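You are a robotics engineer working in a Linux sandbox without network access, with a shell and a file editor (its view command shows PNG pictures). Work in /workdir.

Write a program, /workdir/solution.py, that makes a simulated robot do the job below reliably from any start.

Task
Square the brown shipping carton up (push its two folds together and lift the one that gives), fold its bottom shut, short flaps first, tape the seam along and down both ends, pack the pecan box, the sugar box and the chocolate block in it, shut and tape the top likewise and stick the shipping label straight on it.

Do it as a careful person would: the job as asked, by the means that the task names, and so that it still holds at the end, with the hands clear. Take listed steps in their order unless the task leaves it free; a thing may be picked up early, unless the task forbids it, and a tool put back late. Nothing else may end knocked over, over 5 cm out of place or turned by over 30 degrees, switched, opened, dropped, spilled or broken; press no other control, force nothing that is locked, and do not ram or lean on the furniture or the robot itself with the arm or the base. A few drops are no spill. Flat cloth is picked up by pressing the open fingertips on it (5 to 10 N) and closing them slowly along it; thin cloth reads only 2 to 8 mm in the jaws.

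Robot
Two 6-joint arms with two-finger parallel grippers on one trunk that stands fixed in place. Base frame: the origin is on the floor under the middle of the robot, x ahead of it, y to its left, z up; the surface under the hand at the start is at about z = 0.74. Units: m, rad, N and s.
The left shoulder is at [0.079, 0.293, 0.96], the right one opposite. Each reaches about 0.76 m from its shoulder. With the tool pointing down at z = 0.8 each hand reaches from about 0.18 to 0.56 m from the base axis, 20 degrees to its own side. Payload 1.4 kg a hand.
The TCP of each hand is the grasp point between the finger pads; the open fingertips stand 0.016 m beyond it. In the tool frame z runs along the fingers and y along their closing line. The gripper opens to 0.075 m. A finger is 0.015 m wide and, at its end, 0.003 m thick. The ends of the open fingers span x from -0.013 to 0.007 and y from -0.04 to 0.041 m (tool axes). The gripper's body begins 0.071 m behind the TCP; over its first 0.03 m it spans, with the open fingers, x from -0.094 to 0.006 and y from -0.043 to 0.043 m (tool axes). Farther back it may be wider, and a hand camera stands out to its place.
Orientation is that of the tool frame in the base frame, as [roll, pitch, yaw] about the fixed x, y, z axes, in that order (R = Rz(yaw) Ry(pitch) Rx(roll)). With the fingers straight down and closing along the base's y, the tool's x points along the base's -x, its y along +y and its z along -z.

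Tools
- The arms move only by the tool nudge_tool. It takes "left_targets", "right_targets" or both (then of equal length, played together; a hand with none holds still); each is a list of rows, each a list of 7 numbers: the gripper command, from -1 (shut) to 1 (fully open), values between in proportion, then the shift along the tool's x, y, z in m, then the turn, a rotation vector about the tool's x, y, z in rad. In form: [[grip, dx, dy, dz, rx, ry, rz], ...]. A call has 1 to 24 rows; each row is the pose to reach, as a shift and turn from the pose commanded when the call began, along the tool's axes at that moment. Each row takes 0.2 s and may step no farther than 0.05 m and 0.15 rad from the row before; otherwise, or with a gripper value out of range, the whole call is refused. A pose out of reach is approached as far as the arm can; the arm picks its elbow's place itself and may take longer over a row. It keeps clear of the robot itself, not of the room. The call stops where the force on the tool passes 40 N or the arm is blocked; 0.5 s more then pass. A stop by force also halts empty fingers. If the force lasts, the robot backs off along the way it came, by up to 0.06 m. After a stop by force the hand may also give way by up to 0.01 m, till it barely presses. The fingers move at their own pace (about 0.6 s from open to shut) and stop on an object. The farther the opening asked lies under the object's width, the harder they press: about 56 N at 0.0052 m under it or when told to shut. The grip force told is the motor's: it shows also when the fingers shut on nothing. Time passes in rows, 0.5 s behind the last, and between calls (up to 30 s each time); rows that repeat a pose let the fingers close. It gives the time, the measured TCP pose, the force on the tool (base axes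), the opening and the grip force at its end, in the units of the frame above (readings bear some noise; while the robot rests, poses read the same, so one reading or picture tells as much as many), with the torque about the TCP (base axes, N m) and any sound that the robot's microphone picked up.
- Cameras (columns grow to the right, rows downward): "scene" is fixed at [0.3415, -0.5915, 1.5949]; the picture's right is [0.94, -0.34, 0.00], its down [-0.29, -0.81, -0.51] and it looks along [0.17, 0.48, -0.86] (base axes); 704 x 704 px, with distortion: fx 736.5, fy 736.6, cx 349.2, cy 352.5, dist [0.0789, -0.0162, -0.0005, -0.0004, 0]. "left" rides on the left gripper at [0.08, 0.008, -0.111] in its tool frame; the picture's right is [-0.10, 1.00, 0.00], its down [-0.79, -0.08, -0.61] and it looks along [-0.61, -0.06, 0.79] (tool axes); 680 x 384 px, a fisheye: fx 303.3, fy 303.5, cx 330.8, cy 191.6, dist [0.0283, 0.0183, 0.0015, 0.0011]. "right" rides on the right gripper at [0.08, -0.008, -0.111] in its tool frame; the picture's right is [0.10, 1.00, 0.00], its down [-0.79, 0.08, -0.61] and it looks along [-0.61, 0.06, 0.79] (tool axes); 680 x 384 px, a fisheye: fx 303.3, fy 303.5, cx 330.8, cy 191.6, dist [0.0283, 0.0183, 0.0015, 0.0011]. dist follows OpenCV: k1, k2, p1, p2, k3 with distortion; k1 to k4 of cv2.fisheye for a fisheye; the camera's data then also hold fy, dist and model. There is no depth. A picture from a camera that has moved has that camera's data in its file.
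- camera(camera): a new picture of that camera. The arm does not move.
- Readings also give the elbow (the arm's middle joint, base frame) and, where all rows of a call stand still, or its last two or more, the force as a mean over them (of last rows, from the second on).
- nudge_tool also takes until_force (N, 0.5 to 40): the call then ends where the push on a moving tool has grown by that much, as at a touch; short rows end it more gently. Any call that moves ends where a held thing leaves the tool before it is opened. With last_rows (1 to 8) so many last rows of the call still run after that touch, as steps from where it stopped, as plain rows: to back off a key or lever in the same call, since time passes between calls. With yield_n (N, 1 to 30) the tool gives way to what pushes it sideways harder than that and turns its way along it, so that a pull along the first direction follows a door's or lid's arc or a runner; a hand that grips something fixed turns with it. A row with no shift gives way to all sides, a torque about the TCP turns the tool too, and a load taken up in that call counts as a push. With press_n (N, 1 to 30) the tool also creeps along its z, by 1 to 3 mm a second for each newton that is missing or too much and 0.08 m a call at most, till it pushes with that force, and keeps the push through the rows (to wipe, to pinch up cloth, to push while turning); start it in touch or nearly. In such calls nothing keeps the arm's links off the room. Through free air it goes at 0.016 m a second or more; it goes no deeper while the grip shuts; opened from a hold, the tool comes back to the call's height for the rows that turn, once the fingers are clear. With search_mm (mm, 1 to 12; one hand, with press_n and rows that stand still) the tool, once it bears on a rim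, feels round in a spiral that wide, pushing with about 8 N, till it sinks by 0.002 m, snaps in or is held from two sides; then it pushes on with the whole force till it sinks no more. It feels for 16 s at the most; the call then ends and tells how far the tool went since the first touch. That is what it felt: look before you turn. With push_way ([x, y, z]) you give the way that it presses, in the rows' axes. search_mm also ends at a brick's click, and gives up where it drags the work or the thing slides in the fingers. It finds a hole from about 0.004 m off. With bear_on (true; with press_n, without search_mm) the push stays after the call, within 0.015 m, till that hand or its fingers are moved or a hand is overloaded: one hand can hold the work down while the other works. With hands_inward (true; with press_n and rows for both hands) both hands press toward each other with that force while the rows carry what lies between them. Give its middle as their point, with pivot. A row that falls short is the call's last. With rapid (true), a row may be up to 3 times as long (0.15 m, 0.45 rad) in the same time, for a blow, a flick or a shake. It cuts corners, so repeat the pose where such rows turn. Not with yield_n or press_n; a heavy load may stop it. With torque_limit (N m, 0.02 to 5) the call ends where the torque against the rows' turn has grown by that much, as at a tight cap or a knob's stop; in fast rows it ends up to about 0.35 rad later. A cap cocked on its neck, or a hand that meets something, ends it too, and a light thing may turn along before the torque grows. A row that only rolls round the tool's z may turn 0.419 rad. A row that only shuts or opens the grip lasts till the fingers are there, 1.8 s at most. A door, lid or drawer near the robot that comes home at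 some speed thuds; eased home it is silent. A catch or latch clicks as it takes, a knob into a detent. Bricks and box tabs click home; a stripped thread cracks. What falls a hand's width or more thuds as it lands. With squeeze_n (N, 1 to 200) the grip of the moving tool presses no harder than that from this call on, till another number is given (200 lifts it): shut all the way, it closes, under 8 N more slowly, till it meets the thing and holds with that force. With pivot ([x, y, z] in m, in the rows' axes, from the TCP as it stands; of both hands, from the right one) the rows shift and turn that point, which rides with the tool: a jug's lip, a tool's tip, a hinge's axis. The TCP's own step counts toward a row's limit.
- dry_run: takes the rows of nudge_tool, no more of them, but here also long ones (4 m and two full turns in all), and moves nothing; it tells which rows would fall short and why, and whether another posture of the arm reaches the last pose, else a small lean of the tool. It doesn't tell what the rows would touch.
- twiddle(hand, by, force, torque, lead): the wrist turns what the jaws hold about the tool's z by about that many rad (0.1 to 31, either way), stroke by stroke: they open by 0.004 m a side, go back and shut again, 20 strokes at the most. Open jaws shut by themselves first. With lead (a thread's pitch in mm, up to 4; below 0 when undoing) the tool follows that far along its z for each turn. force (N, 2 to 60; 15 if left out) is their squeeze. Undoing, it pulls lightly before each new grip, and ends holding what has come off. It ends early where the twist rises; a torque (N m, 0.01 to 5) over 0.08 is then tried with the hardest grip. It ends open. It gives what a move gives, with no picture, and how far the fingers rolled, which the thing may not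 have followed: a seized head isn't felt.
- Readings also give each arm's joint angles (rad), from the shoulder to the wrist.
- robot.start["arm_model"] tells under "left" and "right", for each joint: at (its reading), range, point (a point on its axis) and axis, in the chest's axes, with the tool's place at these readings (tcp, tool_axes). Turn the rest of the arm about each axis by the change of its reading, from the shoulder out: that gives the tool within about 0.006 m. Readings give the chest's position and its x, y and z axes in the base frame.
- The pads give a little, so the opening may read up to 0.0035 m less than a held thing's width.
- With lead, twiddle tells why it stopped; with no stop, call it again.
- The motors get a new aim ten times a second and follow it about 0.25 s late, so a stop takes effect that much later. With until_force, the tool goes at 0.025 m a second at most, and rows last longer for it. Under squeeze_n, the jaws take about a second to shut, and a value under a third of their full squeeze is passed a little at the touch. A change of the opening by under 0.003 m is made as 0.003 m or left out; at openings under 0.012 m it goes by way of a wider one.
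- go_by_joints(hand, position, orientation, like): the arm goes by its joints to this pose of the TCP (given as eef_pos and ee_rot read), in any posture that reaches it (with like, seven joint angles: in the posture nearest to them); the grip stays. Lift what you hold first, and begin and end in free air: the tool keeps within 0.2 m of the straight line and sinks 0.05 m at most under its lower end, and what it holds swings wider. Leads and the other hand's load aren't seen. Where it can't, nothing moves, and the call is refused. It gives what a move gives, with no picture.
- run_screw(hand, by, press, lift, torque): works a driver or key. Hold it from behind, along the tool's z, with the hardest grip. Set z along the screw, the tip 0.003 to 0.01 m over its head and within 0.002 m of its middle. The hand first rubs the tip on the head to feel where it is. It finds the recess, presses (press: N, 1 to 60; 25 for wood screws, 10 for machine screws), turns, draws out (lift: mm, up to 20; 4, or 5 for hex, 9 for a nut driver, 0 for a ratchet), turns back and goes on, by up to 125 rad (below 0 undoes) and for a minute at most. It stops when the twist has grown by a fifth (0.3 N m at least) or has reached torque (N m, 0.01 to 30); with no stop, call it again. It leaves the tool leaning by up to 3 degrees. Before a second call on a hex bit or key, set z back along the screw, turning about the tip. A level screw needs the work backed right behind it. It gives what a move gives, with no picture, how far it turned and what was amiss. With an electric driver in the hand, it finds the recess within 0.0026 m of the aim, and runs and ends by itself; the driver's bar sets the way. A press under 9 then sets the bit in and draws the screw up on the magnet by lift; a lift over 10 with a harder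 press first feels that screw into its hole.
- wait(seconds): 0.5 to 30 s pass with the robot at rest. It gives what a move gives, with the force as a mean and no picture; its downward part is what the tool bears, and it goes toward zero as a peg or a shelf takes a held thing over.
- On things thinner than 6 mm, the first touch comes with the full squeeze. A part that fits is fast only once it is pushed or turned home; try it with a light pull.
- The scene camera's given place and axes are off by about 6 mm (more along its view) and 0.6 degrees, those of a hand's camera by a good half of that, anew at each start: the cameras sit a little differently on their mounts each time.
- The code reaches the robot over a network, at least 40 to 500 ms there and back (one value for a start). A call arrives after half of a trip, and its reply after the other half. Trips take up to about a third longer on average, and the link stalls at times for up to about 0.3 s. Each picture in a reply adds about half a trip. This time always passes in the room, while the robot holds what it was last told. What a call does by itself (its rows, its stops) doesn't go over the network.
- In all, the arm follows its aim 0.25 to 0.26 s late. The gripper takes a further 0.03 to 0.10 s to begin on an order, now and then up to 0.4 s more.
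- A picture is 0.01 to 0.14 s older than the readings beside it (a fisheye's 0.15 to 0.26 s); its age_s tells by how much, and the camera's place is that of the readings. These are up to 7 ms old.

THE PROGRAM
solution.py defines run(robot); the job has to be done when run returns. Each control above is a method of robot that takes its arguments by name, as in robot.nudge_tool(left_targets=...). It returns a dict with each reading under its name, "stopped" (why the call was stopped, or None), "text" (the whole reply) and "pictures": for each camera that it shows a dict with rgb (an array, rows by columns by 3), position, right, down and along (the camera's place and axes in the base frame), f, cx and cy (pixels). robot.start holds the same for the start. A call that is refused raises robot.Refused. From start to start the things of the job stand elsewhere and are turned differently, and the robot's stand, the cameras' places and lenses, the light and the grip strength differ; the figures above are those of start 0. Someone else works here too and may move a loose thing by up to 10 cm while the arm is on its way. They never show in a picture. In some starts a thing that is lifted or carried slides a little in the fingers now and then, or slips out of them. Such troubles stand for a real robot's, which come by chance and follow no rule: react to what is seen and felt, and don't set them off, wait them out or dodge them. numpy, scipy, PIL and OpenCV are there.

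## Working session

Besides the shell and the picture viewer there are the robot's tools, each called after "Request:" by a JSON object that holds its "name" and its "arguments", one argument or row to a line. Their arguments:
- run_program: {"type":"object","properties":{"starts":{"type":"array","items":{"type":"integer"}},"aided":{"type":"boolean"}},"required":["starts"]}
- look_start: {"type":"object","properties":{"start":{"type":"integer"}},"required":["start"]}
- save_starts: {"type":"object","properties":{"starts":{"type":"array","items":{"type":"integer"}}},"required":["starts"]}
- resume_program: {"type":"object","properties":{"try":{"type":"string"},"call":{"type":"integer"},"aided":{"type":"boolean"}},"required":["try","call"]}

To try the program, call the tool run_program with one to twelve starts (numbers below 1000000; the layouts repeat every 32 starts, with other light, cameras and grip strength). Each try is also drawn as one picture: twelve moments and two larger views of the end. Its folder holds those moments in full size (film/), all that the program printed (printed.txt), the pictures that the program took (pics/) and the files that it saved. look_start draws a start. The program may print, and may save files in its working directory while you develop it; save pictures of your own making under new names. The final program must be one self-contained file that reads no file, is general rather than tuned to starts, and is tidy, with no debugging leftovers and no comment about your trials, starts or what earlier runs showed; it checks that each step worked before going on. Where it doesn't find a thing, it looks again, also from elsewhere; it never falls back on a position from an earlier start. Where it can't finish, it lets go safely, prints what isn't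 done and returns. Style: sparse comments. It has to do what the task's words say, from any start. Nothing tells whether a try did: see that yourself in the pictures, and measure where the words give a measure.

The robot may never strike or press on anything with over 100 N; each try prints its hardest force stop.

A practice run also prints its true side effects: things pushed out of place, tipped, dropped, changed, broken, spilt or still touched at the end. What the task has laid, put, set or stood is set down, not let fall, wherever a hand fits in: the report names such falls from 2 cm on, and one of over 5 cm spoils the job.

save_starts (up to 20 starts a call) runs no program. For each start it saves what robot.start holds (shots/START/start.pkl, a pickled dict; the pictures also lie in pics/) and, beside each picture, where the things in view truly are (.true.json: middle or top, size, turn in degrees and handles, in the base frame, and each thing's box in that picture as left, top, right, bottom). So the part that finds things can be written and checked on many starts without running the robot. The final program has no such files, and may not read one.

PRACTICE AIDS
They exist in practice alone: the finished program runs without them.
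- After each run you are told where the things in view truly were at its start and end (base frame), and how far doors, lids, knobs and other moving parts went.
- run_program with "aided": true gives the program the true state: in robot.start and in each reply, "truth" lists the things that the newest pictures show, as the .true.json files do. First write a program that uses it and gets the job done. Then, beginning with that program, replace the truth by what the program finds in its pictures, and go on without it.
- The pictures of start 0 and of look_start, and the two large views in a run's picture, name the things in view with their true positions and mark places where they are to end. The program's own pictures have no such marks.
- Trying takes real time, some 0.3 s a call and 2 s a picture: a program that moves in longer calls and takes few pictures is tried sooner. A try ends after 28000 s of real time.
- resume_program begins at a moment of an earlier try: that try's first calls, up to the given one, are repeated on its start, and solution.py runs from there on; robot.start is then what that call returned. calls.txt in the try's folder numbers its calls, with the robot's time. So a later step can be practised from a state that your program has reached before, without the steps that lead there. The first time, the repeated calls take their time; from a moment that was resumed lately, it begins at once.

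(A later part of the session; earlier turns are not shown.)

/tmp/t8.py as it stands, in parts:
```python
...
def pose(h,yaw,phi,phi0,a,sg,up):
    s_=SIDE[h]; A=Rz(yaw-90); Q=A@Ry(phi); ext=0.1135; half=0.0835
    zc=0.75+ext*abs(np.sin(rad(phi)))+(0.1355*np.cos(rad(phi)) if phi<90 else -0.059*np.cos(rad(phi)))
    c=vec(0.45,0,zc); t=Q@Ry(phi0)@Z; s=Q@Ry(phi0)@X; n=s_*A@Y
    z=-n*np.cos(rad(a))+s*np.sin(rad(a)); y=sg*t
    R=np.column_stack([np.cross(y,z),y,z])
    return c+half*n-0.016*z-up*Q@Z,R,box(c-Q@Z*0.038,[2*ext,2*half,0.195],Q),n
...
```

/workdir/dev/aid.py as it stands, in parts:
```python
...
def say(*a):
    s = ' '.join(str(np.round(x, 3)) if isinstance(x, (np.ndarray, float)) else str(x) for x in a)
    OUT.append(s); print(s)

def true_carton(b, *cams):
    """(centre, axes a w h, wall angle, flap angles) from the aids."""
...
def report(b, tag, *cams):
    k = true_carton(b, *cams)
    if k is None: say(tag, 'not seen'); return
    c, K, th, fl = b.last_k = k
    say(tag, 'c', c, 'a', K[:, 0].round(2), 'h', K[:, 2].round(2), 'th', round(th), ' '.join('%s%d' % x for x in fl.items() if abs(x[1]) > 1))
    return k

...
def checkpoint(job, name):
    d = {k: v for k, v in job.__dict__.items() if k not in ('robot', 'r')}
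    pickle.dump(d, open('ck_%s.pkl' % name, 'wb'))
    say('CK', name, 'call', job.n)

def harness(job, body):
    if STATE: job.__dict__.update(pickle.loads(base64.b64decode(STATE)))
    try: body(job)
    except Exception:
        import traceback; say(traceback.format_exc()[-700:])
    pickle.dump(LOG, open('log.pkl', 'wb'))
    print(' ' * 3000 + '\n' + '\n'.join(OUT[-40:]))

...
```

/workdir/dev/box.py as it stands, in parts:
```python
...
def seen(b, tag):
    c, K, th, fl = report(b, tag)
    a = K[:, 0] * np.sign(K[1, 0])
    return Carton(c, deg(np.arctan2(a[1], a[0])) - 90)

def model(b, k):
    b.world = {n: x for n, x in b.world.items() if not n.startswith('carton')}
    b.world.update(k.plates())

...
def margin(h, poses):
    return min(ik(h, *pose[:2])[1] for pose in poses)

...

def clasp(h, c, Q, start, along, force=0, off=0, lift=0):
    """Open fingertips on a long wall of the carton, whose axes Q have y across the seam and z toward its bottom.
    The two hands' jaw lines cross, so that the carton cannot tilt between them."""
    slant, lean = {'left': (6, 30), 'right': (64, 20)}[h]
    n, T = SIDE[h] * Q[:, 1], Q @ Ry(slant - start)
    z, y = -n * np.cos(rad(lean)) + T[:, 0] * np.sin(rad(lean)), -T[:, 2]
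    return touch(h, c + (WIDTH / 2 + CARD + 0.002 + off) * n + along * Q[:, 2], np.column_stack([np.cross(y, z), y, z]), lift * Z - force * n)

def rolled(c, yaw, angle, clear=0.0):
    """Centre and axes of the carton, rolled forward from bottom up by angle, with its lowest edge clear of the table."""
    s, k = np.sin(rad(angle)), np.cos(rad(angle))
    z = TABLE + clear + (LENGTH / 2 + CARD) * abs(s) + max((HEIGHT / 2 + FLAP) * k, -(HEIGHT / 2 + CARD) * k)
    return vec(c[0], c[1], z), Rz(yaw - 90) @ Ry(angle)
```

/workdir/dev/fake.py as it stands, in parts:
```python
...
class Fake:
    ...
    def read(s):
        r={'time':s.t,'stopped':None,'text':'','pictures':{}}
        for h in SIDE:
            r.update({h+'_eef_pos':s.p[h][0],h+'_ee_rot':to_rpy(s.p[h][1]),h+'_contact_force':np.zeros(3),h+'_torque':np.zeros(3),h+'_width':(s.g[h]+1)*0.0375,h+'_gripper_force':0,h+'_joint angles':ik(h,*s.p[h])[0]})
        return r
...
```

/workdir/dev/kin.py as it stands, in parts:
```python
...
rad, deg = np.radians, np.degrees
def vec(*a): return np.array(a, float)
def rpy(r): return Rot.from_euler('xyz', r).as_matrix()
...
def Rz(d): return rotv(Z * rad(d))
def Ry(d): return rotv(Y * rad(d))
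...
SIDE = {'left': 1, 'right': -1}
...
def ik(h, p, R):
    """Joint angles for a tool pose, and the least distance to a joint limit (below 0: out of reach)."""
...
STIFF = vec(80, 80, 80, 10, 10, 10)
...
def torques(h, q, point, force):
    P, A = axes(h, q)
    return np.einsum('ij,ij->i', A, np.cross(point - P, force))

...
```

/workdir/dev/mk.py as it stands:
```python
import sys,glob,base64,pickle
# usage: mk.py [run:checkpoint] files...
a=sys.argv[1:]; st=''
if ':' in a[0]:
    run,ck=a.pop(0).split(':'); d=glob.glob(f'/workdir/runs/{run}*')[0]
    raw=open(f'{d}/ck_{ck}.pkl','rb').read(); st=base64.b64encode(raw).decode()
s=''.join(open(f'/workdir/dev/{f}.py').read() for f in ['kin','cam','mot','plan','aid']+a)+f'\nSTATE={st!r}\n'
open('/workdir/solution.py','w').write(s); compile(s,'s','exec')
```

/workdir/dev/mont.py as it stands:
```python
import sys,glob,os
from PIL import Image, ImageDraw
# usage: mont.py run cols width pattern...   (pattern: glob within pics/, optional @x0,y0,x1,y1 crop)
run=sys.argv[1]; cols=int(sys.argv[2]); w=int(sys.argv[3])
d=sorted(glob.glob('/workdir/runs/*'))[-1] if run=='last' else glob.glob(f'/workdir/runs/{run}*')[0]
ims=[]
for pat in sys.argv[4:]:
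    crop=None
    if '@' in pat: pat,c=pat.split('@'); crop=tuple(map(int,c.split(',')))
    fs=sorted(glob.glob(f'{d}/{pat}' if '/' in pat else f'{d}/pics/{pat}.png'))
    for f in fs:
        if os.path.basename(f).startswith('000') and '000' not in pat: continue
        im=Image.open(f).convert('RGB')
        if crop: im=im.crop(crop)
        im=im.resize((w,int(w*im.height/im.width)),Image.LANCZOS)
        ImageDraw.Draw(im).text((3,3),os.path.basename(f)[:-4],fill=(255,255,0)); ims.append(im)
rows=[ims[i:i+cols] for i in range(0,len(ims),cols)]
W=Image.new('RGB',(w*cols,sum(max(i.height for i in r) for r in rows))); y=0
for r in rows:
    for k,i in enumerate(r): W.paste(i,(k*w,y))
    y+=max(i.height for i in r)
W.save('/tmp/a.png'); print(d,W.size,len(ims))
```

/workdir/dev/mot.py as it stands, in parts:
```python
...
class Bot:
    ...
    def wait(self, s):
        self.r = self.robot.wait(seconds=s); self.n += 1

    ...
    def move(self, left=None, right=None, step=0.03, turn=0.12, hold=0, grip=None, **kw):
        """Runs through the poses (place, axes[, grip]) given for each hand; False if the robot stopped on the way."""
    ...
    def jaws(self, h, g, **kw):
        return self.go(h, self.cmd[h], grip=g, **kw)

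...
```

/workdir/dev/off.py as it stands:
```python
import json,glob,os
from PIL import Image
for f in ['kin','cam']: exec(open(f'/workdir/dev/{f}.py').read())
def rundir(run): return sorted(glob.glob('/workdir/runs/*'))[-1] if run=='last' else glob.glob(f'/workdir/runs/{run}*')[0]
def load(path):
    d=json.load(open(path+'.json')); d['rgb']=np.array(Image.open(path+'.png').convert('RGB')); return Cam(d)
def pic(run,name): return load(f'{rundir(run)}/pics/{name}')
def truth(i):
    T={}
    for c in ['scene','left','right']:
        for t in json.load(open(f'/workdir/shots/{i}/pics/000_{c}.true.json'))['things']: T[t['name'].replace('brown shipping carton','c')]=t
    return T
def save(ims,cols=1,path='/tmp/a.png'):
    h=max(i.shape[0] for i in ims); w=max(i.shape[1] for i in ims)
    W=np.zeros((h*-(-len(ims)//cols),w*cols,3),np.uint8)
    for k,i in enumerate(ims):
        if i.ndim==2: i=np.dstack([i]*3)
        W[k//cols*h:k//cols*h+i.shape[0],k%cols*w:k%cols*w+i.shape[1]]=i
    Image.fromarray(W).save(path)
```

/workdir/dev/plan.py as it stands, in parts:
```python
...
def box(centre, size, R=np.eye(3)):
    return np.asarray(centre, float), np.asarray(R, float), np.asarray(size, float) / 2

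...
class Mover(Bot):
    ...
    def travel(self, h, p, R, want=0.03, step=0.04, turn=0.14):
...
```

View /tmp/a.png

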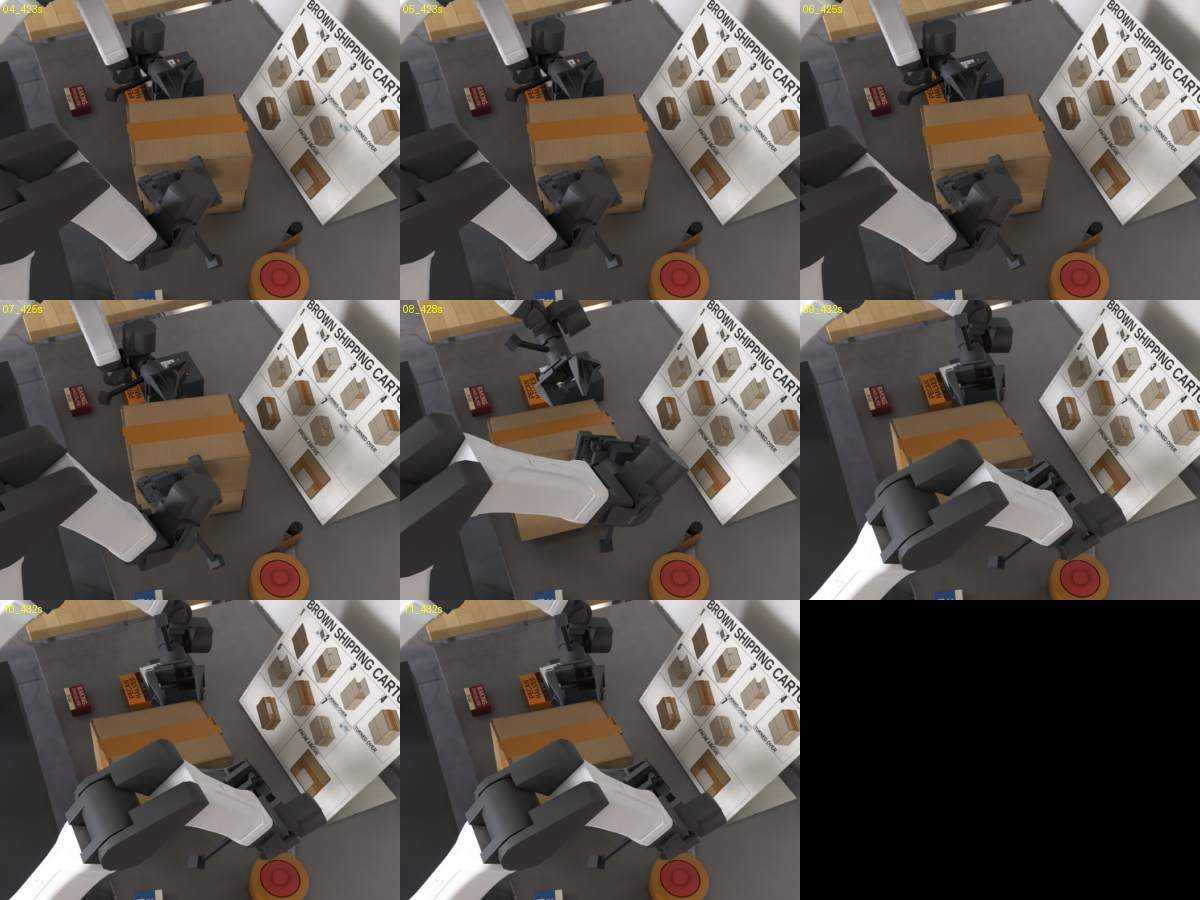

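```bash
cd /workdir/dev; cat > e22.py <<'E'
def body(b):
    k=seen(b,'start'); k.angles.update(left=90,right=90,near=90,far=90); model(b,k)
    def both(grip,*ways,**kw): return b.move(**{h:[clasp(h,*rolled(*w[:4]),*grip,*w[4:]) for w in ways] for h in SIDE},**kw)
    c,yaw=k.c,k.yaw; home=vec(0.45,0); F=10; Y0=75; grip=(0,-0.005)
    def rel(tag):
        c,K,_,_=true_carton(b); s=tag+' c%s roll%.0f tilt%.0f yaw%.0f'%(c.round(3),deg(np.arcsin(K[2,0])),deg(np.arcsin(K[2,1])),deg(np.arctan2(K[1,0],K[0,0])))
        for h in SIDE:
            p,R=b.pose(h); s+=' '+h[0]+''.join(str((K.T@(p+R@vec(0,y,0.016)-c)*1000).round().astype(int)) for y in (-0.037,0.037))
        say(s)
    for h in SIDE:
        b.jaws(h,0.9); b.travel(h,*clasp(h,*rolled(c,yaw,0),*grip,off=0.03))
    both(grip,(c,yaw,0,0,0,0),(c,yaw,0,0,F,0),step=0.01); rel('clasp')
    for z in (0.015,0.03):
        both(grip,(home,Y0,0,z,F,0,0.5),step=0.01,turn=0.06); rel('lift')
    b.wait(3); rel('wait')
    for a in (5,10,20,30,40):
        both(grip,(home,Y0,a,0.03,F,0,0.5),step=0.012,turn=0.07); rel('a%d'%a)
def run(robot): harness(Mover(robot),body)
E
cd ..; python3 dev/mk.py 044:laid box tp e22
```

```text
(no output)
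```

Request:
{"name": "resume_program", "arguments": {
  "try": "044_start27",
  "call": 279,
  "aided": true
}}

```text
start 27: the program ran to its end; ended at 438 s after 24 calls; force stops 0; side effects: kit carton is still touched; kit carton back is still touched; picture: runs/047_start27/film.png
truly, at the start (base frame, m): brown shipping carton middle [0.425, 0.1, 0.742], turned -90.0 degrees; pecan box middle [0.436, 0.316, 0.762], turned 87.0 degrees; brown shipping carton inside top [0.375, 0.1, 0.823], turned -90.0 degrees; sugar box middle [0.275, -0.273, 0.762], turned 75.0 degrees; chocolate block middle [0.29, 0.36, 0.753], turned -92.0 degrees; shipping label middle [0.518, 0.31, 0.815], turned -90.0 degrees; brown shipping carton back bottom flap middle [0.329, -0.06, 0.751], turned to 0.0 degrees (shut 90.0, open 0.0); brown shipping carton right bottom flap middle [0.333, -0.09, 0.745], turned to -0.0 degrees (shut 90.0, open 0.0); brown shipping carton left bottom flap middle [0.333, 0.13, 0.748], turned to 0.0 degrees (shut 90.0, open 0.0); brown shipping carton back wall middle [0.425, -0.06, 0.751], turned to 178.0 degrees (shut 90.0, open 0.0); brown shipping carton front bottom flap middle [0.329, 0.1, 0.742], turned to 0.0 degrees (shut 90.0, open 0.0); brown shipping carton left wall middle [0.425, 0.13, 0.748], turned to 2.0 degrees (shut 90.0, open 0.0); label feeder middle [0.544, 0.31, 0.777], turned -90.0 degrees; brown shipping carton right wall middle [0.425, -0.09, 0.745], turned to 2.0 degrees (shut 90.0, open 0.0); brown shipping carton left top flap middle [0.517, 0.13, 0.748], turned to 0.0 degrees (shut 90.0, open 0.0); brown shipping carton back top flap middle [0.521, -0.06, 0.751], turned to 0.0 degrees (shut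 90.0, open 0.0)
truly, at the end (base frame, m): brown shipping carton middle [0.425, -0.083, 0.938], turned -11.0 degrees; pecan box middle [0.436, 0.316, 0.762], turned 87.0 degrees; brown shipping carton inside top [0.447, 0.008, 0.958], turned -11.0 degrees; sugar box middle [0.275, -0.273, 0.762], turned 75.0 degrees; chocolate block middle [0.29, 0.36, 0.753], turned -92.0 degrees; shipping label middle [0.518, 0.31, 0.815], turned -90.0 degrees; brown shipping carton back bottom flap middle [0.447, 0.049, 0.951], turned to 90.3 degrees (shut 90.0, open 0.0); brown shipping carton back wall middle [0.437, 0.072, 0.887], turned to 87.8 degrees (shut 90.0, open 0.0); brown shipping carton front bottom flap middle [0.444, -0.029, 0.976], turned to 90.2 degrees (shut 90.0, open 0.0); brown shipping carton left bottom flap middle [0.376, 0.024, 0.974], turned to 92.8 degrees (shut 90.0, open 0.0); brown shipping carton right bottom flap middle [0.513, -0.006, 0.945], turned to 90.5 degrees (shut 90.0, open 0.0); brown shipping carton front top flap middle [0.399, -0.11, 0.849], turned to 1.3 degrees (shut 90.0, open 0.0); brown shipping carton right wall middle [0.538, -0.027, 0.888], turned to 92.2 degrees (shut 90.0, open 0.0); brown shipping carton left wall middle [0.324, 0.016, 0.937], turned to 92.2 degrees (shut 90.0, open 0.0); brown shipping carton back top flap middle [0.411, 0.041, 0.8], turned to 5.1 degrees (shut 90.0, open 0.0); brown shipping carton right top flap middle [0.513, -0.053, 0.803], turned to 0.3 degrees (shut 90.0, open 0.0)
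truly, parts that move: brown shipping carton back bottom flap turns from 90 (shut) to 0 (open) degrees: 0 at the start, 0 to 90.4 on the way, 90.3 at the end; brown shipping carton right bottom flap turns from 90 (shut) to 0 (open) degrees: -0 at the start, -0 to 91.2 on the way, 90.5 at the end; brown shipping carton left bottom flap turns from 90 (shut) to 0 (open) degrees: 0 at the start, 0 to 93.5 on the way, 92.8 at the end; brown shipping carton back wall turns from 90 (shut) to 0 (open) degrees: 178 at the start, 87.8 to 178 on the way, 87.8 at the end; brown shipping carton front bottom flap turns from 90 (shut) to 0 (open) degrees: 0 at the start, 0 to 90.2 on the way, 90.2 at the end; brown shipping carton left wall turns from 90 (shut) to 0 (open) degrees: 2 at the start, 2 to 92.2 on the way, 92.2 at the end; brown shipping carton right wall turns from 90 (shut) to 0 (open) degrees: 2 at the start, 2 to 92.2 on the way, 92.2 at the end; brown shipping carton left top flap turns from 90 (shut) to 0 (open) degrees: 0 at the start, 0 to 0 on the way, 0 at the end
                                                                                                                                                                                                                                                                                                                                                                                                                                                                                                                                                                                                                                                                                                                                                                                                                                                                                                                                                                                                                                                                                                                                                                                                                                                                                                                                                              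                                                                                                                                                                                         
start c [0.458 0.006 0.876] a [-0.95  0.3   0.  ] h [-0. -0. -1.] th 92 bb90 bt6 fb90 lb94
clasp c[0.46  0.002 0.877] roll0 tilt1 yaw165 l[ -1  87 -32][ 7 86 42] r[-26 -81 -14][ 40 -79  19]
lift c[ 0.45  -0.002  0.884] roll-0 tilt1 yaw167 l[ -1  86 -32][ 8 85 42] r[-27 -81 -19][ 39 -79  13]
lift c[ 0.451 -0.002  0.901] roll-0 tilt1 yaw167 l[ -1  86 -32][ 7 86 42] r[-26 -81 -17][ 40 -79  16]
wait c[ 0.45  -0.002  0.901] roll-0 tilt1 yaw167 l[ -1  86 -32][ 7 86 42] r[-27 -81 -18][ 39 -79  15]
a5 c[ 0.451 -0.002  0.909] roll4 tilt1 yaw168 l[ -1  86 -33][ 7 86 40] r[-26 -81 -21][ 40 -79  12]
a10 c[ 0.45  -0.003  0.915] roll10 tilt1 yaw168 l[ -1  87 -33][ 7 86 41] r[-26 -81 -24][ 40 -79  10]
a20 c[ 0.451 -0.003  0.923] roll20 tilt1 yaw167 l[  0  87 -35][ 9 86 38] r[-22 -80 -28][ 44 -79   6]
a30 c[ 0.451 -0.002  0.929] roll31 tilt1 yaw167 l[  2  86 -38][10 86 36] r[-18 -80 -29][ 47 -79   6]
a40 c[ 0.431 -0.005  0.912] roll13 tilt-19 yaw169 l[-28  62 -84][ 13  87 -27] r[-36 -81 -29][ 38 -79 -25]
```

```bash
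cd /workdir/dev; sed -i 's/F=10; Y0=75; grip=(0,-0.005)/F=14; Y0=75; grip=(0,-0.017)/; s/for a in (5,10,20,30,40):/for a in (10,20,30,35,40,45,55,65,75,90):/; s/; rel(.a%d.%a)/; rel("a%d"%a); a in (10,30,45) and (b.look("left"),b.look("right"))/; s/    b.wait(3); rel(.wait.)//; s/for z in (0.015,0.03)/for z in (0.03,)/' e22.py; cd ..; python3 dev/mk.py 044:laid box tp e22
```

```text
(no output)
```

Request:
{"name": "resume_program", "arguments": {
  "try": "044_start27",
  "call": 279,
  "aided": true
}}

```text
start 27: the program ran to its end; ended at 441 s after 36 calls; force stops 0; side effects: kit carton is still touched; kit carton back is still touched; kit carton back bottom is still touched; picture: runs/048_start27/film.png
truly, at the start (base frame, m): brown shipping carton middle [0.425, 0.1, 0.742], turned -90.0 degrees; pecan box middle [0.436, 0.316, 0.762], turned 87.0 degrees; brown shipping carton inside top [0.375, 0.1, 0.823], turned -90.0 degrees; sugar box middle [0.275, -0.273, 0.762], turned 75.0 degrees; chocolate block middle [0.29, 0.36, 0.753], turned -92.0 degrees; shipping label middle [0.518, 0.31, 0.815], turned -90.0 degrees; brown shipping carton back bottom flap middle [0.329, -0.06, 0.751], turned to 0.0 degrees (shut 90.0, open 0.0); brown shipping carton right bottom flap middle [0.333, -0.09, 0.745], turned to -0.0 degrees (shut 90.0, open 0.0); brown shipping carton left bottom flap middle [0.333, 0.13, 0.748], turned to 0.0 degrees (shut 90.0, open 0.0); brown shipping carton back wall middle [0.425, -0.06, 0.751], turned to 178.0 degrees (shut 90.0, open 0.0); brown shipping carton front bottom flap middle [0.329, 0.1, 0.742], turned to 0.0 degrees (shut 90.0, open 0.0); brown shipping carton left wall middle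 [0.425, 0.13, 0.748], turned to 2.0 degrees (shut 90.0, open 0.0); label feeder middle [0.544, 0.31, 0.777], turned -90.0 degrees; brown shipping carton right wall middle [0.425, -0.09, 0.745], turned to 2.0 degrees (shut 90.0, open 0.0); brown shipping carton left top flap middle [0.517, 0.13, 0.748], turned to 0.0 degrees (shut 90.0, open 0.0); brown shipping carton back top flap middle [0.521, -0.06, 0.751], turned to 0.0 degrees (shut 90.0, open 0.0)
truly, at the end (base frame, m): brown shipping carton middle [0.393, -0.085, 0.913], turned -3.0 degrees; pecan box middle [0.436, 0.316, 0.762], turned 87.0 degrees; brown shipping carton inside top [0.429, 0.001, 0.935], turned -3.0 degrees; sugar box middle [0.275, -0.273, 0.762], turned 75.0 degrees; chocolate block middle [0.29, 0.36, 0.753], turned -92.0 degrees; shipping label middle [0.518, 0.31, 0.815], turned -90.0 degrees; brown shipping carton back wall middle [0.379, 0.078, 0.905], turned to 87.8 degrees (shut 90.0, open 0.0); brown shipping carton back bottom flap middle [0.427, 0.043, 0.94], turned to 90.2 degrees (shut 90.0, open 0.0); brown shipping carton front bottom flap middle [0.436, -0.039, 0.941], turned to 90.2 degrees (shut 90.0, open 0.0); brown shipping carton right wall middle [0.45, -0.007, 0.818], turned to 92.3 degrees (shut 90.0, open 0.0); brown shipping carton front top flap middle [0.314, -0.094, 0.859], turned to 0.7 degrees (shut 90.0, open 0.0); brown shipping carton left bottom flap middle [0.386, 0.005, 0.996], turned to 92.6 degrees (shut 90.0, open 0.0); brown shipping carton back top flap middle [0.301, 0.065, 0.851], turned to 6.0 degrees (shut 90.0, open 0.0); brown shipping carton right top flap middle [0.374, -0.016, 0.767], turned to 2.5 degrees (shut 90.0, open 0.0);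 brown shipping carton left wall middle [0.322, 0.0, 1.001], turned to 92.3 degrees (shut 90.0, open 0.0); brown shipping carton left top flap middle [0.247, -0.009, 0.948], turned to 0.0 degrees (shut 90.0, open 0.0)
truly, parts that move: brown shipping carton back bottom flap turns from 90 (shut) to 0 (open) degrees: 0 at the start, 0 to 90.4 on the way, 90.2 at the end; brown shipping carton right bottom flap turns from 90 (shut) to 0 (open) degrees: -0 at the start, -0 to 91.2 on the way, 90.4 at the end; brown shipping carton left bottom flap turns from 90 (shut) to 0 (open) degrees: 0 at the start, 0 to 93.5 on the way, 92.6 at the end; brown shipping carton back wall turns from 90 (shut) to 0 (open) degrees: 178 at the start, 87.8 to 178 on the way, 87.8 at the end; brown shipping carton front bottom flap turns from 90 (shut) to 0 (open) degrees: 0 at the start, 0 to 90.2 on the way, 90.2 at the end; brown shipping carton left wall turns from 90 (shut) to 0 (open) degrees: 2 at the start, 2 to 92.3 on the way, 92.3 at the end; brown shipping carton right wall turns from 90 (shut) to 0 (open) degrees: 2 at the start, 2 to 92.3 on the way, 92.3 at the end; brown shipping carton left top flap turns from 90 (shut) to 0 (open) degrees: 0 at the start, 0 to 0 on the way, 0 at the end
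                                                                                                                                                                                                                                                                                                                                                                                                                                                                                                                                                                                                                                                                                                                                                                                                                                                                                                                                                                                                                                                                                                                                                                                                              
start c [0.458 0.006 0.876] a [-0.95  0.3   0.  ] h [-0. -0. -1.] th 92 bb90 bt6 fb90 lb94
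clasp c[0.459 0.003 0.877] roll0 tilt1 yaw166 l[ -2  86 -20][ 7 85 53] r[-25 -80  -1][ 41 -78  32]
lift c[ 0.448 -0.003  0.898] roll-0 tilt1 yaw167 l[ -1  86 -20][ 7 85 54] r[-28 -80 -10][ 38 -79  23]
a10 c[ 0.449 -0.003  0.914] roll10 tilt1 yaw168 l[  0  85 -23][ 8 84 51] r[-27 -80 -13][ 39 -78  21]
a20 c[ 0.45  -0.003  0.924] roll20 tilt1 yaw168 l[  0  86 -24][ 9 85 49] r[-22 -79 -15][ 43 -78  19]
a30 c[ 0.45  -0.002  0.931] roll31 tilt1 yaw167 l[  1  85 -26][10 85 48] r[-20 -80 -18][ 46 -79  18]
a35 c[ 0.401 -0.002  0.897] roll2 tilt-17 yaw171 l[-63  63 -83][-16  87 -30] r[-64 -79 -26][  9 -78 -33]
a40 c[ 0.399 -0.001  0.907] roll4 tilt-23 yaw172 l[-62  56 -70][-12  86 -25] r[-64 -81 -26][  9 -79 -32]
a45 c[ 0.396 -0.002  0.911] roll9 tilt-25 yaw173 l[-62  52 -69][-12  86 -26] r[-64 -81 -24][ 10 -79 -30]
a55 c[ 0.394 -0.003  0.916] roll14 tilt-24 yaw175 l[-65  51 -66][-12  86 -28] r[-63 -80 -19][ 10 -78 -29]
a65 c[ 0.395 -0.006  0.918] roll18 tilt-22 yaw178 l[-68  50 -61][-12  85 -29] r[-62 -78 -12][ 10 -76 -27]
a75 c[ 0.399 -0.007  0.92 ] roll23 tilt-17 yaw179 l[-68  51 -62][-10  84 -29] r[-62 -76  -5][ 10 -75 -25]
a90 c[ 0.386 -0.003  0.909] roll55 tilt-5 yaw177 l[-69  58 -66][-21  84 -16] r[-67 -75 -10][  7 -74 -17]
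```

```bash
cd /workdir; cat > /tmp/lg.py <<'E'
import sys
exec(open('/workdir/dev/off.py').read())
L=pickle.load(open(rundir(sys.argv[1])+'/log.pkl','rb'))
for cmd,r in L[int(sys.argv[2]):int(sys.argv[3]) if len(sys.argv)>3 else None]:
    s='t%.1f'%r['time']
    for h in SIDE:
        p,R=np.array(r[h+'_eef_pos']),rpy(r[h+'_ee_rot'])
        s+=' | q%s dq%s'%(np.round(r[h+'_joint angles'],2),(ik(h,*cmd[h][:2])[0]-ik(h,p,R)[0]).round(2))
    print(s,r.get('heard'),r['stopped'])
E
python3 /tmp/lg.py 048 -10 -4; ls runs/048*/pics | grep png | tr '\n' ' '
```

```text
t425.9 | q[ 0.08  0.74  0.    2.05 -0.78  0.32  1.41] dq[ 0.07 -0.01 -0.    0.01 -0.06  0.01] | q[ 0.25  0.17  0.    2.42 -0.48  0.67 -0.76] dq[ 0.05 -0.01 -0.03 -0.08 -0.09  0.02] None None
t427.9 | q[ 0.08  0.65  0.    1.99 -0.37  0.34  1.32] dq[ 0.07 -0.01  0.01 -0.01 -0.06  0.02] | q[ 0.23  0.15  0.    2.32 -0.29  0.6  -0.66] dq[ 0.05 -0.01 -0.03 -0.09 -0.07  0.02] None None
t429.5 | q[ 0.08  0.61  0.    1.9  -0.02  0.37  1.27] dq[ 0.07 -0.02  0.01  0.   -0.06  0.01] | q[ 0.21  0.17  0.    2.22 -0.14  0.54 -0.56] dq[ 0.05  0.   -0.03 -0.08 -0.06  0.01] None None
t431.3 | q[0.09 0.6  0.   1.85 0.15 0.4  1.22] dq[ 0.06 -0.01  0.   -0.   -0.08  0.03] | q[ 0.2   0.19  0.    2.16 -0.08  0.47 -0.53] dq[ 0.04  0.   -0.01 -0.08 -0.03  0.02] None None
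t432.7 | q[0.1  0.62 0.   1.81 0.3  0.43 1.2 ] dq[ 0.05 -0.01 -0.01  0.   -0.09  0.04] | q[ 0.2   0.2   0.    2.12 -0.08  0.43 -0.47] dq[ 0.04  0.02 -0.01 -0.01 -0.02 -0.  ] None None
t434.0 | q[0.11 0.64 0.   1.74 0.47 0.45 1.17] dq[ 0.05 -0.02 -0.   -0.02 -0.1   0.06] | q[ 0.19  0.23  0.    2.06 -0.03  0.39 -0.43] dq[ 0.04  0.02  0.   -0.   -0.01 -0.  ] None None
334_scene.png 335_scene.png 342_scene.png 344_scene.png 346_scene.png 347_left.png 348_right.png 350_scene.png 352_scene.png 353_left.png 354_right.png 356_scene.png 358_scene.png 360_scene.png 361_left.png 362_right.png 364_scene.png 366_scene.png 368_scene.png 370_scene.png 
```

```bash
cd /workdir; python3 dev/mont.py 048 2 520 347_left 348_right 353_left 354_right '352_scene@100,100,600,420' '356_scene@100,100,600,420'
```

```text
/workdir/runs/048_start27 (1040, 918) 6
```

View /tmp/a.png

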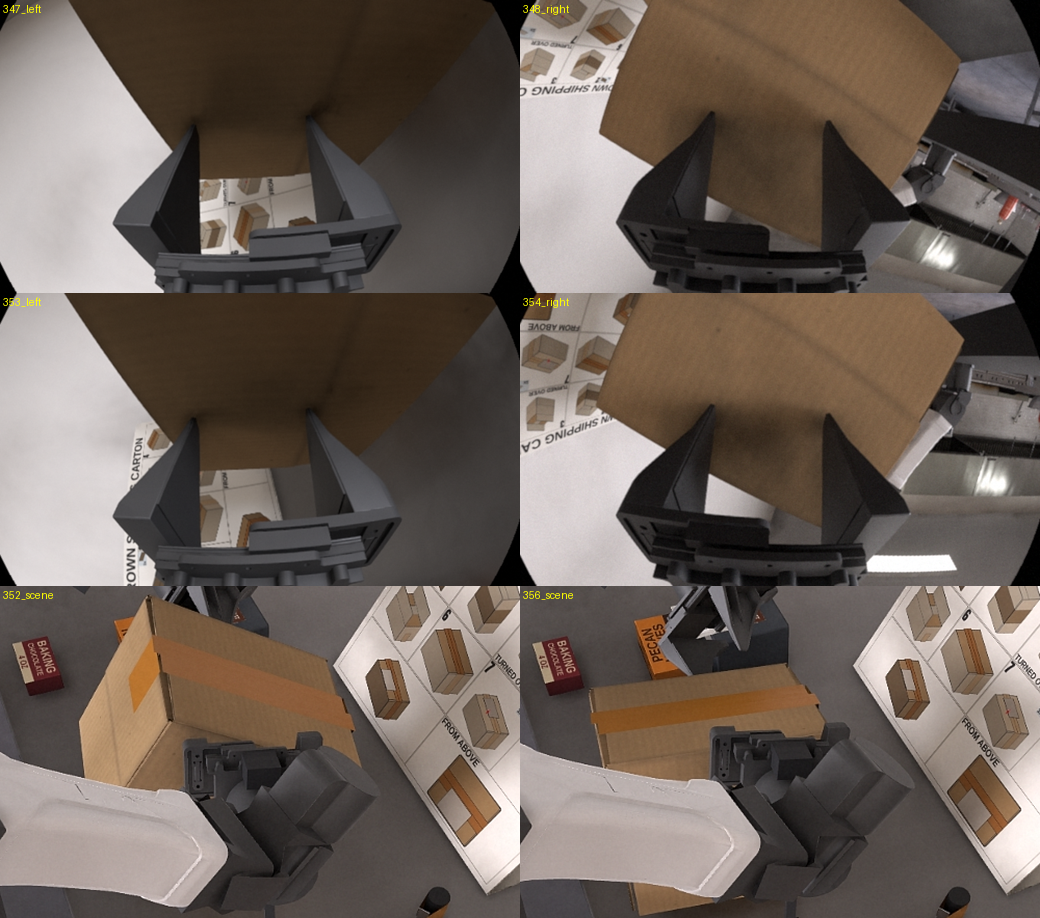

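```bash
cd /workdir/dev; cat > e21.py <<'E'
def body(b):
    def both(grip,*ways,**kw): return b.move(**{h:[clasp(h,*rolled(*w[:4]),*grip,*w[4:]) for w in ways] for h in SIDE},**kw)
    home=vec(0.45,0); F=11; Y0=75
    for attempt in range(5):
        c,K,_,_=report(b,'look'); start=round(deg(np.arccos(-K[2,2]))/90)*90; w=K[:,1]*np.sign(K[1,1]); yaw=deg(np.arctan2(w[1],w[0]))
        C,Q=rolled(c,yaw,start); b.world={n:x for n,x in b.world.items() if not n.startswith('carton')}; b.world['carton']=box(C-0.038*Q[:,2],[0.227,0.167,0.195],Q)
        checkpoint(b,'roll%d'%start)
        if start==180: return
        grip=(start,-0.012 if start==0 else -0.02)
        for h in SIDE:
            b.jaws(h,0.9); b.travel(h,*clasp(h,*rolled(c,yaw,start),*grip,off=0.03))
        both(grip,(c,yaw,start,0,0,0),(c,yaw,start,0,F,0),step=0.01)
        both(grip,((c[:2]+home)/2,(yaw+Y0)/2,start,0.012,F,0,0.5),(home,Y0,start,0.018,F,0,0.5),step=0.01,turn=0.06)
        for a in (15,30,45,60,75,90):
            both(grip,(home,Y0,start+a-7.5,0.018,F,0,0.5),(home,Y0,start+a,0.018,F,0,0.5),step=0.012,turn=0.07); r=true_carton(b); got=deg(np.arccos(-r[1][2,2]))
            say(start+a,round(got),r[0],b.r.get('heard'))
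            if abs(got-start-a)>15: break
        else: both(grip,(home,Y0,start+90,-0.004,F,0),step=0.008)
        both(grip,(home,Y0,start+a,-0.002 if a==90 else 0.018,0,0),(home,Y0,start+a,0 if a==90 else 0.018,0,0.04),step=0.008)
def run(robot): harness(Mover(robot),body)
E
cd ..; python3 dev/mk.py 044:laid box tp e21
```

```text
(no output)
```

Request:
{"name": "resume_program", "arguments": {
  "try": "044_start27",
  "call": 279,
  "aided": true
}}

```text
start 27: the program ran to its end; ended at 434 s after 17 calls; force stops 0; side effects: none; picture: runs/049_start27/film.png
truly, at the start (base frame, m): brown shipping carton middle [0.425, 0.1, 0.742], turned -90.0 degrees; pecan box middle [0.436, 0.316, 0.762], turned 87.0 degrees; brown shipping carton inside top [0.375, 0.1, 0.823], turned -90.0 degrees; sugar box middle [0.275, -0.273, 0.762], turned 75.0 degrees; chocolate block middle [0.29, 0.36, 0.753], turned -92.0 degrees; shipping label middle [0.518, 0.31, 0.815], turned -90.0 degrees; brown shipping carton back bottom flap middle [0.329, -0.06, 0.751], turned to 0.0 degrees (shut 90.0, open 0.0); brown shipping carton right bottom flap middle [0.333, -0.09, 0.745], turned to -0.0 degrees (shut 90.0, open 0.0); brown shipping carton left bottom flap middle [0.333, 0.13, 0.748], turned to 0.0 degrees (shut 90.0, open 0.0); brown shipping carton back wall middle [0.425, -0.06, 0.751], turned to 178.0 degrees (shut 90.0, open 0.0); brown shipping carton front bottom flap middle [0.329, 0.1, 0.742], turned to 0.0 degrees (shut 90.0, open 0.0); brown shipping carton left wall middle [0.425, 0.13, 0.748], turned to 2.0 degrees (shut 90.0, open 0.0); label feeder middle [0.544, 0.31, 0.777], turned -90.0 degrees; brown shipping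 carton right wall middle [0.425, -0.09, 0.745], turned to 2.0 degrees (shut 90.0, open 0.0); brown shipping carton left top flap middle [0.517, 0.13, 0.748], turned to 0.0 degrees (shut 90.0, open 0.0); brown shipping carton back top flap middle [0.521, -0.06, 0.751], turned to 0.0 degrees (shut 90.0, open 0.0)
truly, at the end (base frame, m): brown shipping carton middle [0.373, -0.11, 0.876], turned -7.0 degrees; pecan box middle [0.436, 0.316, 0.762], turned 87.0 degrees; brown shipping carton inside top [0.383, -0.029, 0.926], turned -7.0 degrees; sugar box middle [0.275, -0.273, 0.762], turned 75.0 degrees; chocolate block middle [0.29, 0.36, 0.753], turned -92.0 degrees; shipping label middle [0.518, 0.31, 0.815], turned -90.0 degrees; brown shipping carton front bottom flap middle [0.378, -0.069, 0.932], turned to 90.2 degrees (shut 90.0, open 0.0); brown shipping carton right bottom flap middle [0.451, -0.039, 0.928], turned to 90.6 degrees (shut 90.0, open 0.0); brown shipping carton back wall middle [0.388, 0.053, 0.876], turned to 87.8 degrees (shut 90.0, open 0.0); brown shipping carton right wall middle [0.491, -0.042, 0.876], turned to 92.2 degrees (shut 90.0, open 0.0); brown shipping carton back bottom flap middle [0.382, 0.013, 0.932], turned to 90.3 degrees (shut 90.0, open 0.0); brown shipping carton front top flap middle [0.373, -0.11, 0.78], turned to 0.4 degrees (shut 90.0, open 0.0); brown shipping carton left bottom flap middle [0.31, -0.017, 0.926], turned to 92.8 degrees (shut 90.0, open 0.0); brown shipping carton right top flap middle [0.491, -0.043, 0.784], turned to 0.2 degrees (shut 90.0, open 0.0); brown shipping carton back top flap middle [0.387, 0.049, 0.78], turned to 5.9 degrees (shut 90.0, open 0.0); brown shipping carton left wall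 middle [0.269, -0.014, 0.876], turned to 92.2 degrees (shut 90.0, open 0.0)
truly, parts that move: brown shipping carton back bottom flap turns from 90 (shut) to 0 (open) degrees: 0 at the start, 0 to 90.4 on the way, 90.3 at the end; brown shipping carton right bottom flap turns from 90 (shut) to 0 (open) degrees: -0 at the start, -0 to 91.2 on the way, 90.6 at the end; brown shipping carton left bottom flap turns from 90 (shut) to 0 (open) degrees: 0 at the start, 0 to 93.5 on the way, 92.8 at the end; brown shipping carton back wall turns from 90 (shut) to 0 (open) degrees: 178 at the start, 87.8 to 178 on the way, 87.8 at the end; brown shipping carton front bottom flap turns from 90 (shut) to 0 (open) degrees: 0 at the start, 0 to 90.2 on the way, 90.2 at the end; brown shipping carton left wall turns from 90 (shut) to 0 (open) degrees: 2 at the start, 2 to 92.2 on the way, 92.2 at the end; brown shipping carton right wall turns from 90 (shut) to 0 (open) degrees: 2 at the start, 2 to 92.2 on the way, 92.2 at the end; brown shipping carton left top flap turns from 90 (shut) to 0 (open) degrees: 0 at the start, 0 to 0 on the way, 0 at the end
                                                                                                                                                                                                                                                                                                                                                                                                                                                                                                                                                                                                                                                                                                                                                                                                                                                                                                                                                                                                                                                                                                                                                                                                                                                                                 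                                                                                                                                                                                                                                                                                                                                                                      
look c [0.458 0.006 0.876] a [-0.95  0.3   0.  ] h [-0. -0. -1.] th 92 bb90 bt6 fb90 lb94
CK roll0 call 280
15 15 [ 0.45  -0.003  0.907] None
30 31 [ 0.451 -0.002  0.918] None
45 18 [0.384 0.    0.899] None
look c [ 0.38  -0.028  0.876] a [-0.99  0.13  0.  ] h [-0. -0. -1.] th 92 bb90 bt6 fb90 lb93 rb91
CK roll0 call 295
Traceback (most recent call last):
  File "solution.py", line 391, in harness
    try: body(job)
         ~~~~^^^^^
  File "solution.py", line 604, in body
    b.jaws(h,0.9); b.travel(h,*clasp(h,*rolled(c,yaw,start),*grip,off=0.03))
                   ~~~~~~~~^^^^^^^^^^^^^^^^^^^^^^^^^^^^^^^^^^^^^^^^^^^^^^^^^
  File "solution.py", line 328, in travel
    if margin < 0: raise RuntimeError('the %s hand cannot reach %s' % (h, p.round(2)))
                   ^^^^^^^^^^^^^^^^^^^^^^^^^^^^^^^^^^^^^^^^^^^^^^^^^^^^^^^^^^^^^^^^^^^
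RuntimeError: the left hand cannot reach [0.39 0.1  0.86]
```

```bash
cd /workdir; cat > /tmp/lf.py <<'E'
import sys
exec(open('/workdir/dev/off.py').read())
L=pickle.load(open(rundir(sys.argv[1])+'/log.pkl','rb'))
W=1/vec(0.3,0.5,0.5,0.06,0.04,0.04)
for cmd,r in L[int(sys.argv[2]):int(sys.argv[3]) if len(sys.argv)>3 else None]:
    s='t%.1f'%r['time']
    for h in SIDE:
        p,R=np.array(r[h+'_eef_pos']),rpy(r[h+'_ee_rot']); q=ik(h,p,R)[0]; tau=(ik(h,*cmd[h][:2])[0]-q)*STIFF; t=p+0.016*R[:,2]
        F=np.linalg.lstsq(np.column_stack([torques(h,q,t,e)*W for e in np.eye(3)]),tau*W,rcond=None)[0]
        s+=' | tip%s F%s read%s'%(t.round(3),(Rz(13)@F).round(1),(Rz(13)@-np.array(r[h+'_contact_force'])).round(1))
    print(s)
E
python3 /tmp/lf.py 048 -12 -5; python3 /tmp/lf.py 047 -8; python3 /tmp/lf.py 049 -6
```

```text
t422.5 | tip[0.478 0.086 0.861] F[ -0.1 -13.9  -0.2] read[  0.6 -14.3  -1.9] | tip[ 0.432 -0.072  0.861] F[ 1.2 12.9  0.3] read[ 0.9 13.3  1.2]
t424.4 | tip[0.464 0.081 0.883] F[  1.2 -14.    2.5] read[ -0.4 -13.6   1.5] | tip[ 0.426 -0.079  0.89 ] F[ 0.1 12.4  0.3] read[ 1.3 14.4  0.5]
t425.9 | tip[0.462 0.081 0.902] F[  0.5 -13.4   1. ] read[  0.3 -13.5   2.8] | tip[ 0.426 -0.079  0.909] F[-0.1 11.8  0.5] read[-0.8 13.5  1.6]
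t427.9 | tip[0.461 0.082 0.916] F[  1.9 -14.    2.1] read[  1.8 -13.1   0.8] | tip[ 0.422 -0.078  0.924] F[ 0.3 12.3  0.2] read[ 1.  13.7  0.1]
t429.5 | tip[0.459 0.083 0.926] F[  1.4 -13.8   1.1] read[ -0.6 -12.2   0.1] | tip[ 0.421 -0.077  0.936] F[ 0.  12.4 -0.2] read[ 0.5 12.2  0.3]
t431.3 | tip[0.454 0.079 0.927] F[  1.7 -11.8   2.5] read[ 2.5 -8.8  3.3] | tip[ 0.419 -0.072  0.948] F[ 0.8 12.4 -1.4] read[ 1.  10.4 -1.2]
t432.7 | tip[0.448 0.077 0.92 ] F[  1.9 -10.7   3.4] read[ 1.3 -8.2  4.3] | tip[ 0.423 -0.067  0.962] F[-0.6  9.1 -2.7] read[-1.4 10.  -2.4]
t422.9 | tip[0.48  0.087 0.873] F[ -0.  -10.   -0.8] read[-0.9 -9.5 -0.3] | tip[ 0.432 -0.073  0.874] F[ 1.1  9.7 -0.5] read[0.6 8.6 0.1]
t424.5 | tip[0.466 0.082 0.881] F[  0.8 -10.2   0.7] read[  0.3 -10.3   1.9] | tip[ 0.427 -0.079  0.886] F[-0.7  7.2  1.2] read[0.5 8.7 0.7]
t425.9 | tip[0.467 0.082 0.897] F[  0.9 -10.3   0.6] read[  1.  -10.4   1.1] | tip[ 0.427 -0.079  0.901] F[-0.9  6.9  1.1] read[0.1 8.8 0.9]
t431.2 | tip[0.466 0.082 0.906] F[  0.9 -10.1   0.7] read[ -0.9 -10.    3.1] | tip[ 0.427 -0.079  0.912] F[-0.2  8.2  0.2] read[ 0.9 11.3  0. ]
t432.6 | tip[0.466 0.082 0.913] F[  0.4 -10.    0.4] read[-1.2 -8.2  3. ] | tip[ 0.427 -0.08   0.921] F[-0.2  8.1  0.3] read[1.3 8.1 0.7]
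t434.4 | tip[0.466 0.082 0.925] F[ 0.9 -9.9  1.5] read[ 0.6 -8.3  1.7] | tip[ 0.426 -0.079  0.935] F[-0.4  7.9  0.3] read[-0.3 10.1  0.6]
t435.9 | tip[0.466 0.082 0.934] F[-0.3 -9.4  0.5] read[ 0.8 -9.4  2.6] | tip[ 0.426 -0.079  0.945] F[-0.5  7.8 -0.1] read[1.1 9.3 0.9]
t437.5 | tip[0.461 0.078 0.938] F[ 2.4 -8.6  2.2] read[ 2.1 -7.6  0.9] | tip[ 0.429 -0.073  0.963] F[-0.4  6.6 -2.1] read[-1.2  7.6 -0.8]
t424.6 | tip[0.466 0.082 0.877] F[  0.5 -11.    0.5] read[-0.8 -9.6  2.5] | tip[ 0.427 -0.08   0.883] F[ 0.4 10.1 -0.1] read[-0.6 10.5  1.2]
t426.0 | tip[0.464 0.082 0.902] F[ -0.3 -10.5   0.1] read[ -0.7 -11.9   0.5] | tip[ 0.424 -0.079  0.908] F[-0.5  8.2  1.2] read[-0.8 10.9  0. ]
t427.9 | tip[0.464 0.082 0.918] F[ -0.4 -10.2   0.3] read[ -1.7 -10.1   1.7] | tip[ 0.423 -0.078  0.929] F[-0.   9.5 -0.4] read[0.1 9.2 0.2]
t429.8 | tip[0.454 0.079 0.92 ] F[ 2.1 -9.1  2.1] read[ 2.3 -6.   2. ] | tip[ 0.426 -0.071  0.948] F[-0.9  6.5 -2.2] read[-0.   7.2 -0.9]
t432.8 | tip[0.474 0.123 0.925] F[-0.4  0.4  0.3] read[2.2 1.2 0.2] | tip[ 0.409 -0.118  0.922] F[-0.5 -1.4  0.5] read[ 0.4 -0.5 -0.1]
t434.0 | tip[0.474 0.123 0.925] F[-0.5  0.4  0.3] read[ 1.2 -0.   1.1] | tip[ 0.409 -0.118  0.922] F[-0.5 -1.4  0.6] read[-0.7  0.5  0.4]
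```

```bash
cd /workdir/dev; python3 - <<'E'
s=open('box.py').read()
s=s.replace("def clasp(h, c, Q, start, along, force=0, off=0, lift=0):","def clasp(h, c, Q, slant, lean, along, force=0, off=0, lift=0):").replace("    slant, lean = {'left': (6, 30), 'right': (64, 20)}[h]\n","").replace("Q @ Ry(slant - start)","Q @ Ry(slant)")
open('box.py','w').write(s)
E
cat > e21.py <<'E'
def body(b):
    def both(grip,*ways,**kw): return b.move(**{h:[clasp(h,*rolled(*w[:4]),*grip[h],*w[4:]) for w in ways] for h in SIDE},**kw)
    home=vec(0.45,0); F=11; Y0=75
    for attempt in range(6):
        c,K,_,_=report(b,'look'); start=round(deg(np.arccos(-K[2,2]))/90)*90; w=K[:,1]*np.sign(K[1,1]); yaw=deg(np.arctan2(w[1],w[0]))
        C,Q=rolled(c,yaw,start); b.world={n:x for n,x in b.world.items() if not n.startswith('carton')}; b.world['carton']=box(C-0.038*Q[:,2],[0.227,0.167,0.195],Q)
        checkpoint(b,'roll%d'%start)
        if start==180: return
        along=-0.012 if start==0 else -0.02
        grip={'left':(6-start,30,along),'right':(64-start,20,along)}
        worst=lambda h,g: margin(h,[clasp(h,*rolled(*w,start),*g,*f) for w in ((c,yaw),(home,Y0)) for f in ((0,0.03),(F,0))])
        far=min(worst(h,grip[h]) for h in SIDE)<0.1
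        if far: grip={h:max(((s-start,l,along) for s in range(0,91,15) for l in (25,35,45)),key=lambda g:worst(h,g)) for h in SIDE}; say(grip)
        for h in SIDE:
            b.jaws(h,0.9); b.travel(h,*clasp(h,*rolled(c,yaw,start),*grip[h],off=0.03))
        if far:
            both(grip,(c,yaw,start,0,0,0),(c,yaw,start,0,5,0),(home,Y0,start,0,5,0),(home,Y0,start,0,0,0.03),step=0.01,turn=0.06); continue
        both(grip,(c,yaw,start,0,0,0),(c,yaw,start,0,F,0),step=0.01)
        both(grip,((c[:2]+home)/2,(yaw+Y0)/2,start,0.012,F,0,0.5),(home,Y0,start,0.018,F,0,0.5),step=0.01,turn=0.06)
        for a in (15,30,45,60,75,90):
            both(grip,(home,Y0,start+a-7.5,0.018,F,0,0.5),(home,Y0,start+a,0.018,F,0,0.5),step=0.012,turn=0.07); r=true_carton(b); got=deg(np.arccos(-r[1][2,2]))
            say(start+a,round(got),r[0],b.r.get('heard'))
            if abs(got-start-a)>15: break
        else: both(grip,(home,Y0,start+90,-0.004,F,0),step=0.008)
        both(grip,(home,Y0,start+a,-0.002 if a==90 else 0.018,0,0),(home,Y0,start+a,0 if a==90 else 0.018,0,0.04),step=0.008)
def run(robot): harness(Mover(robot),body)
E
cd ..; python3 dev/mk.py 044:laid box tp e21
```

```text
(no output)
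```

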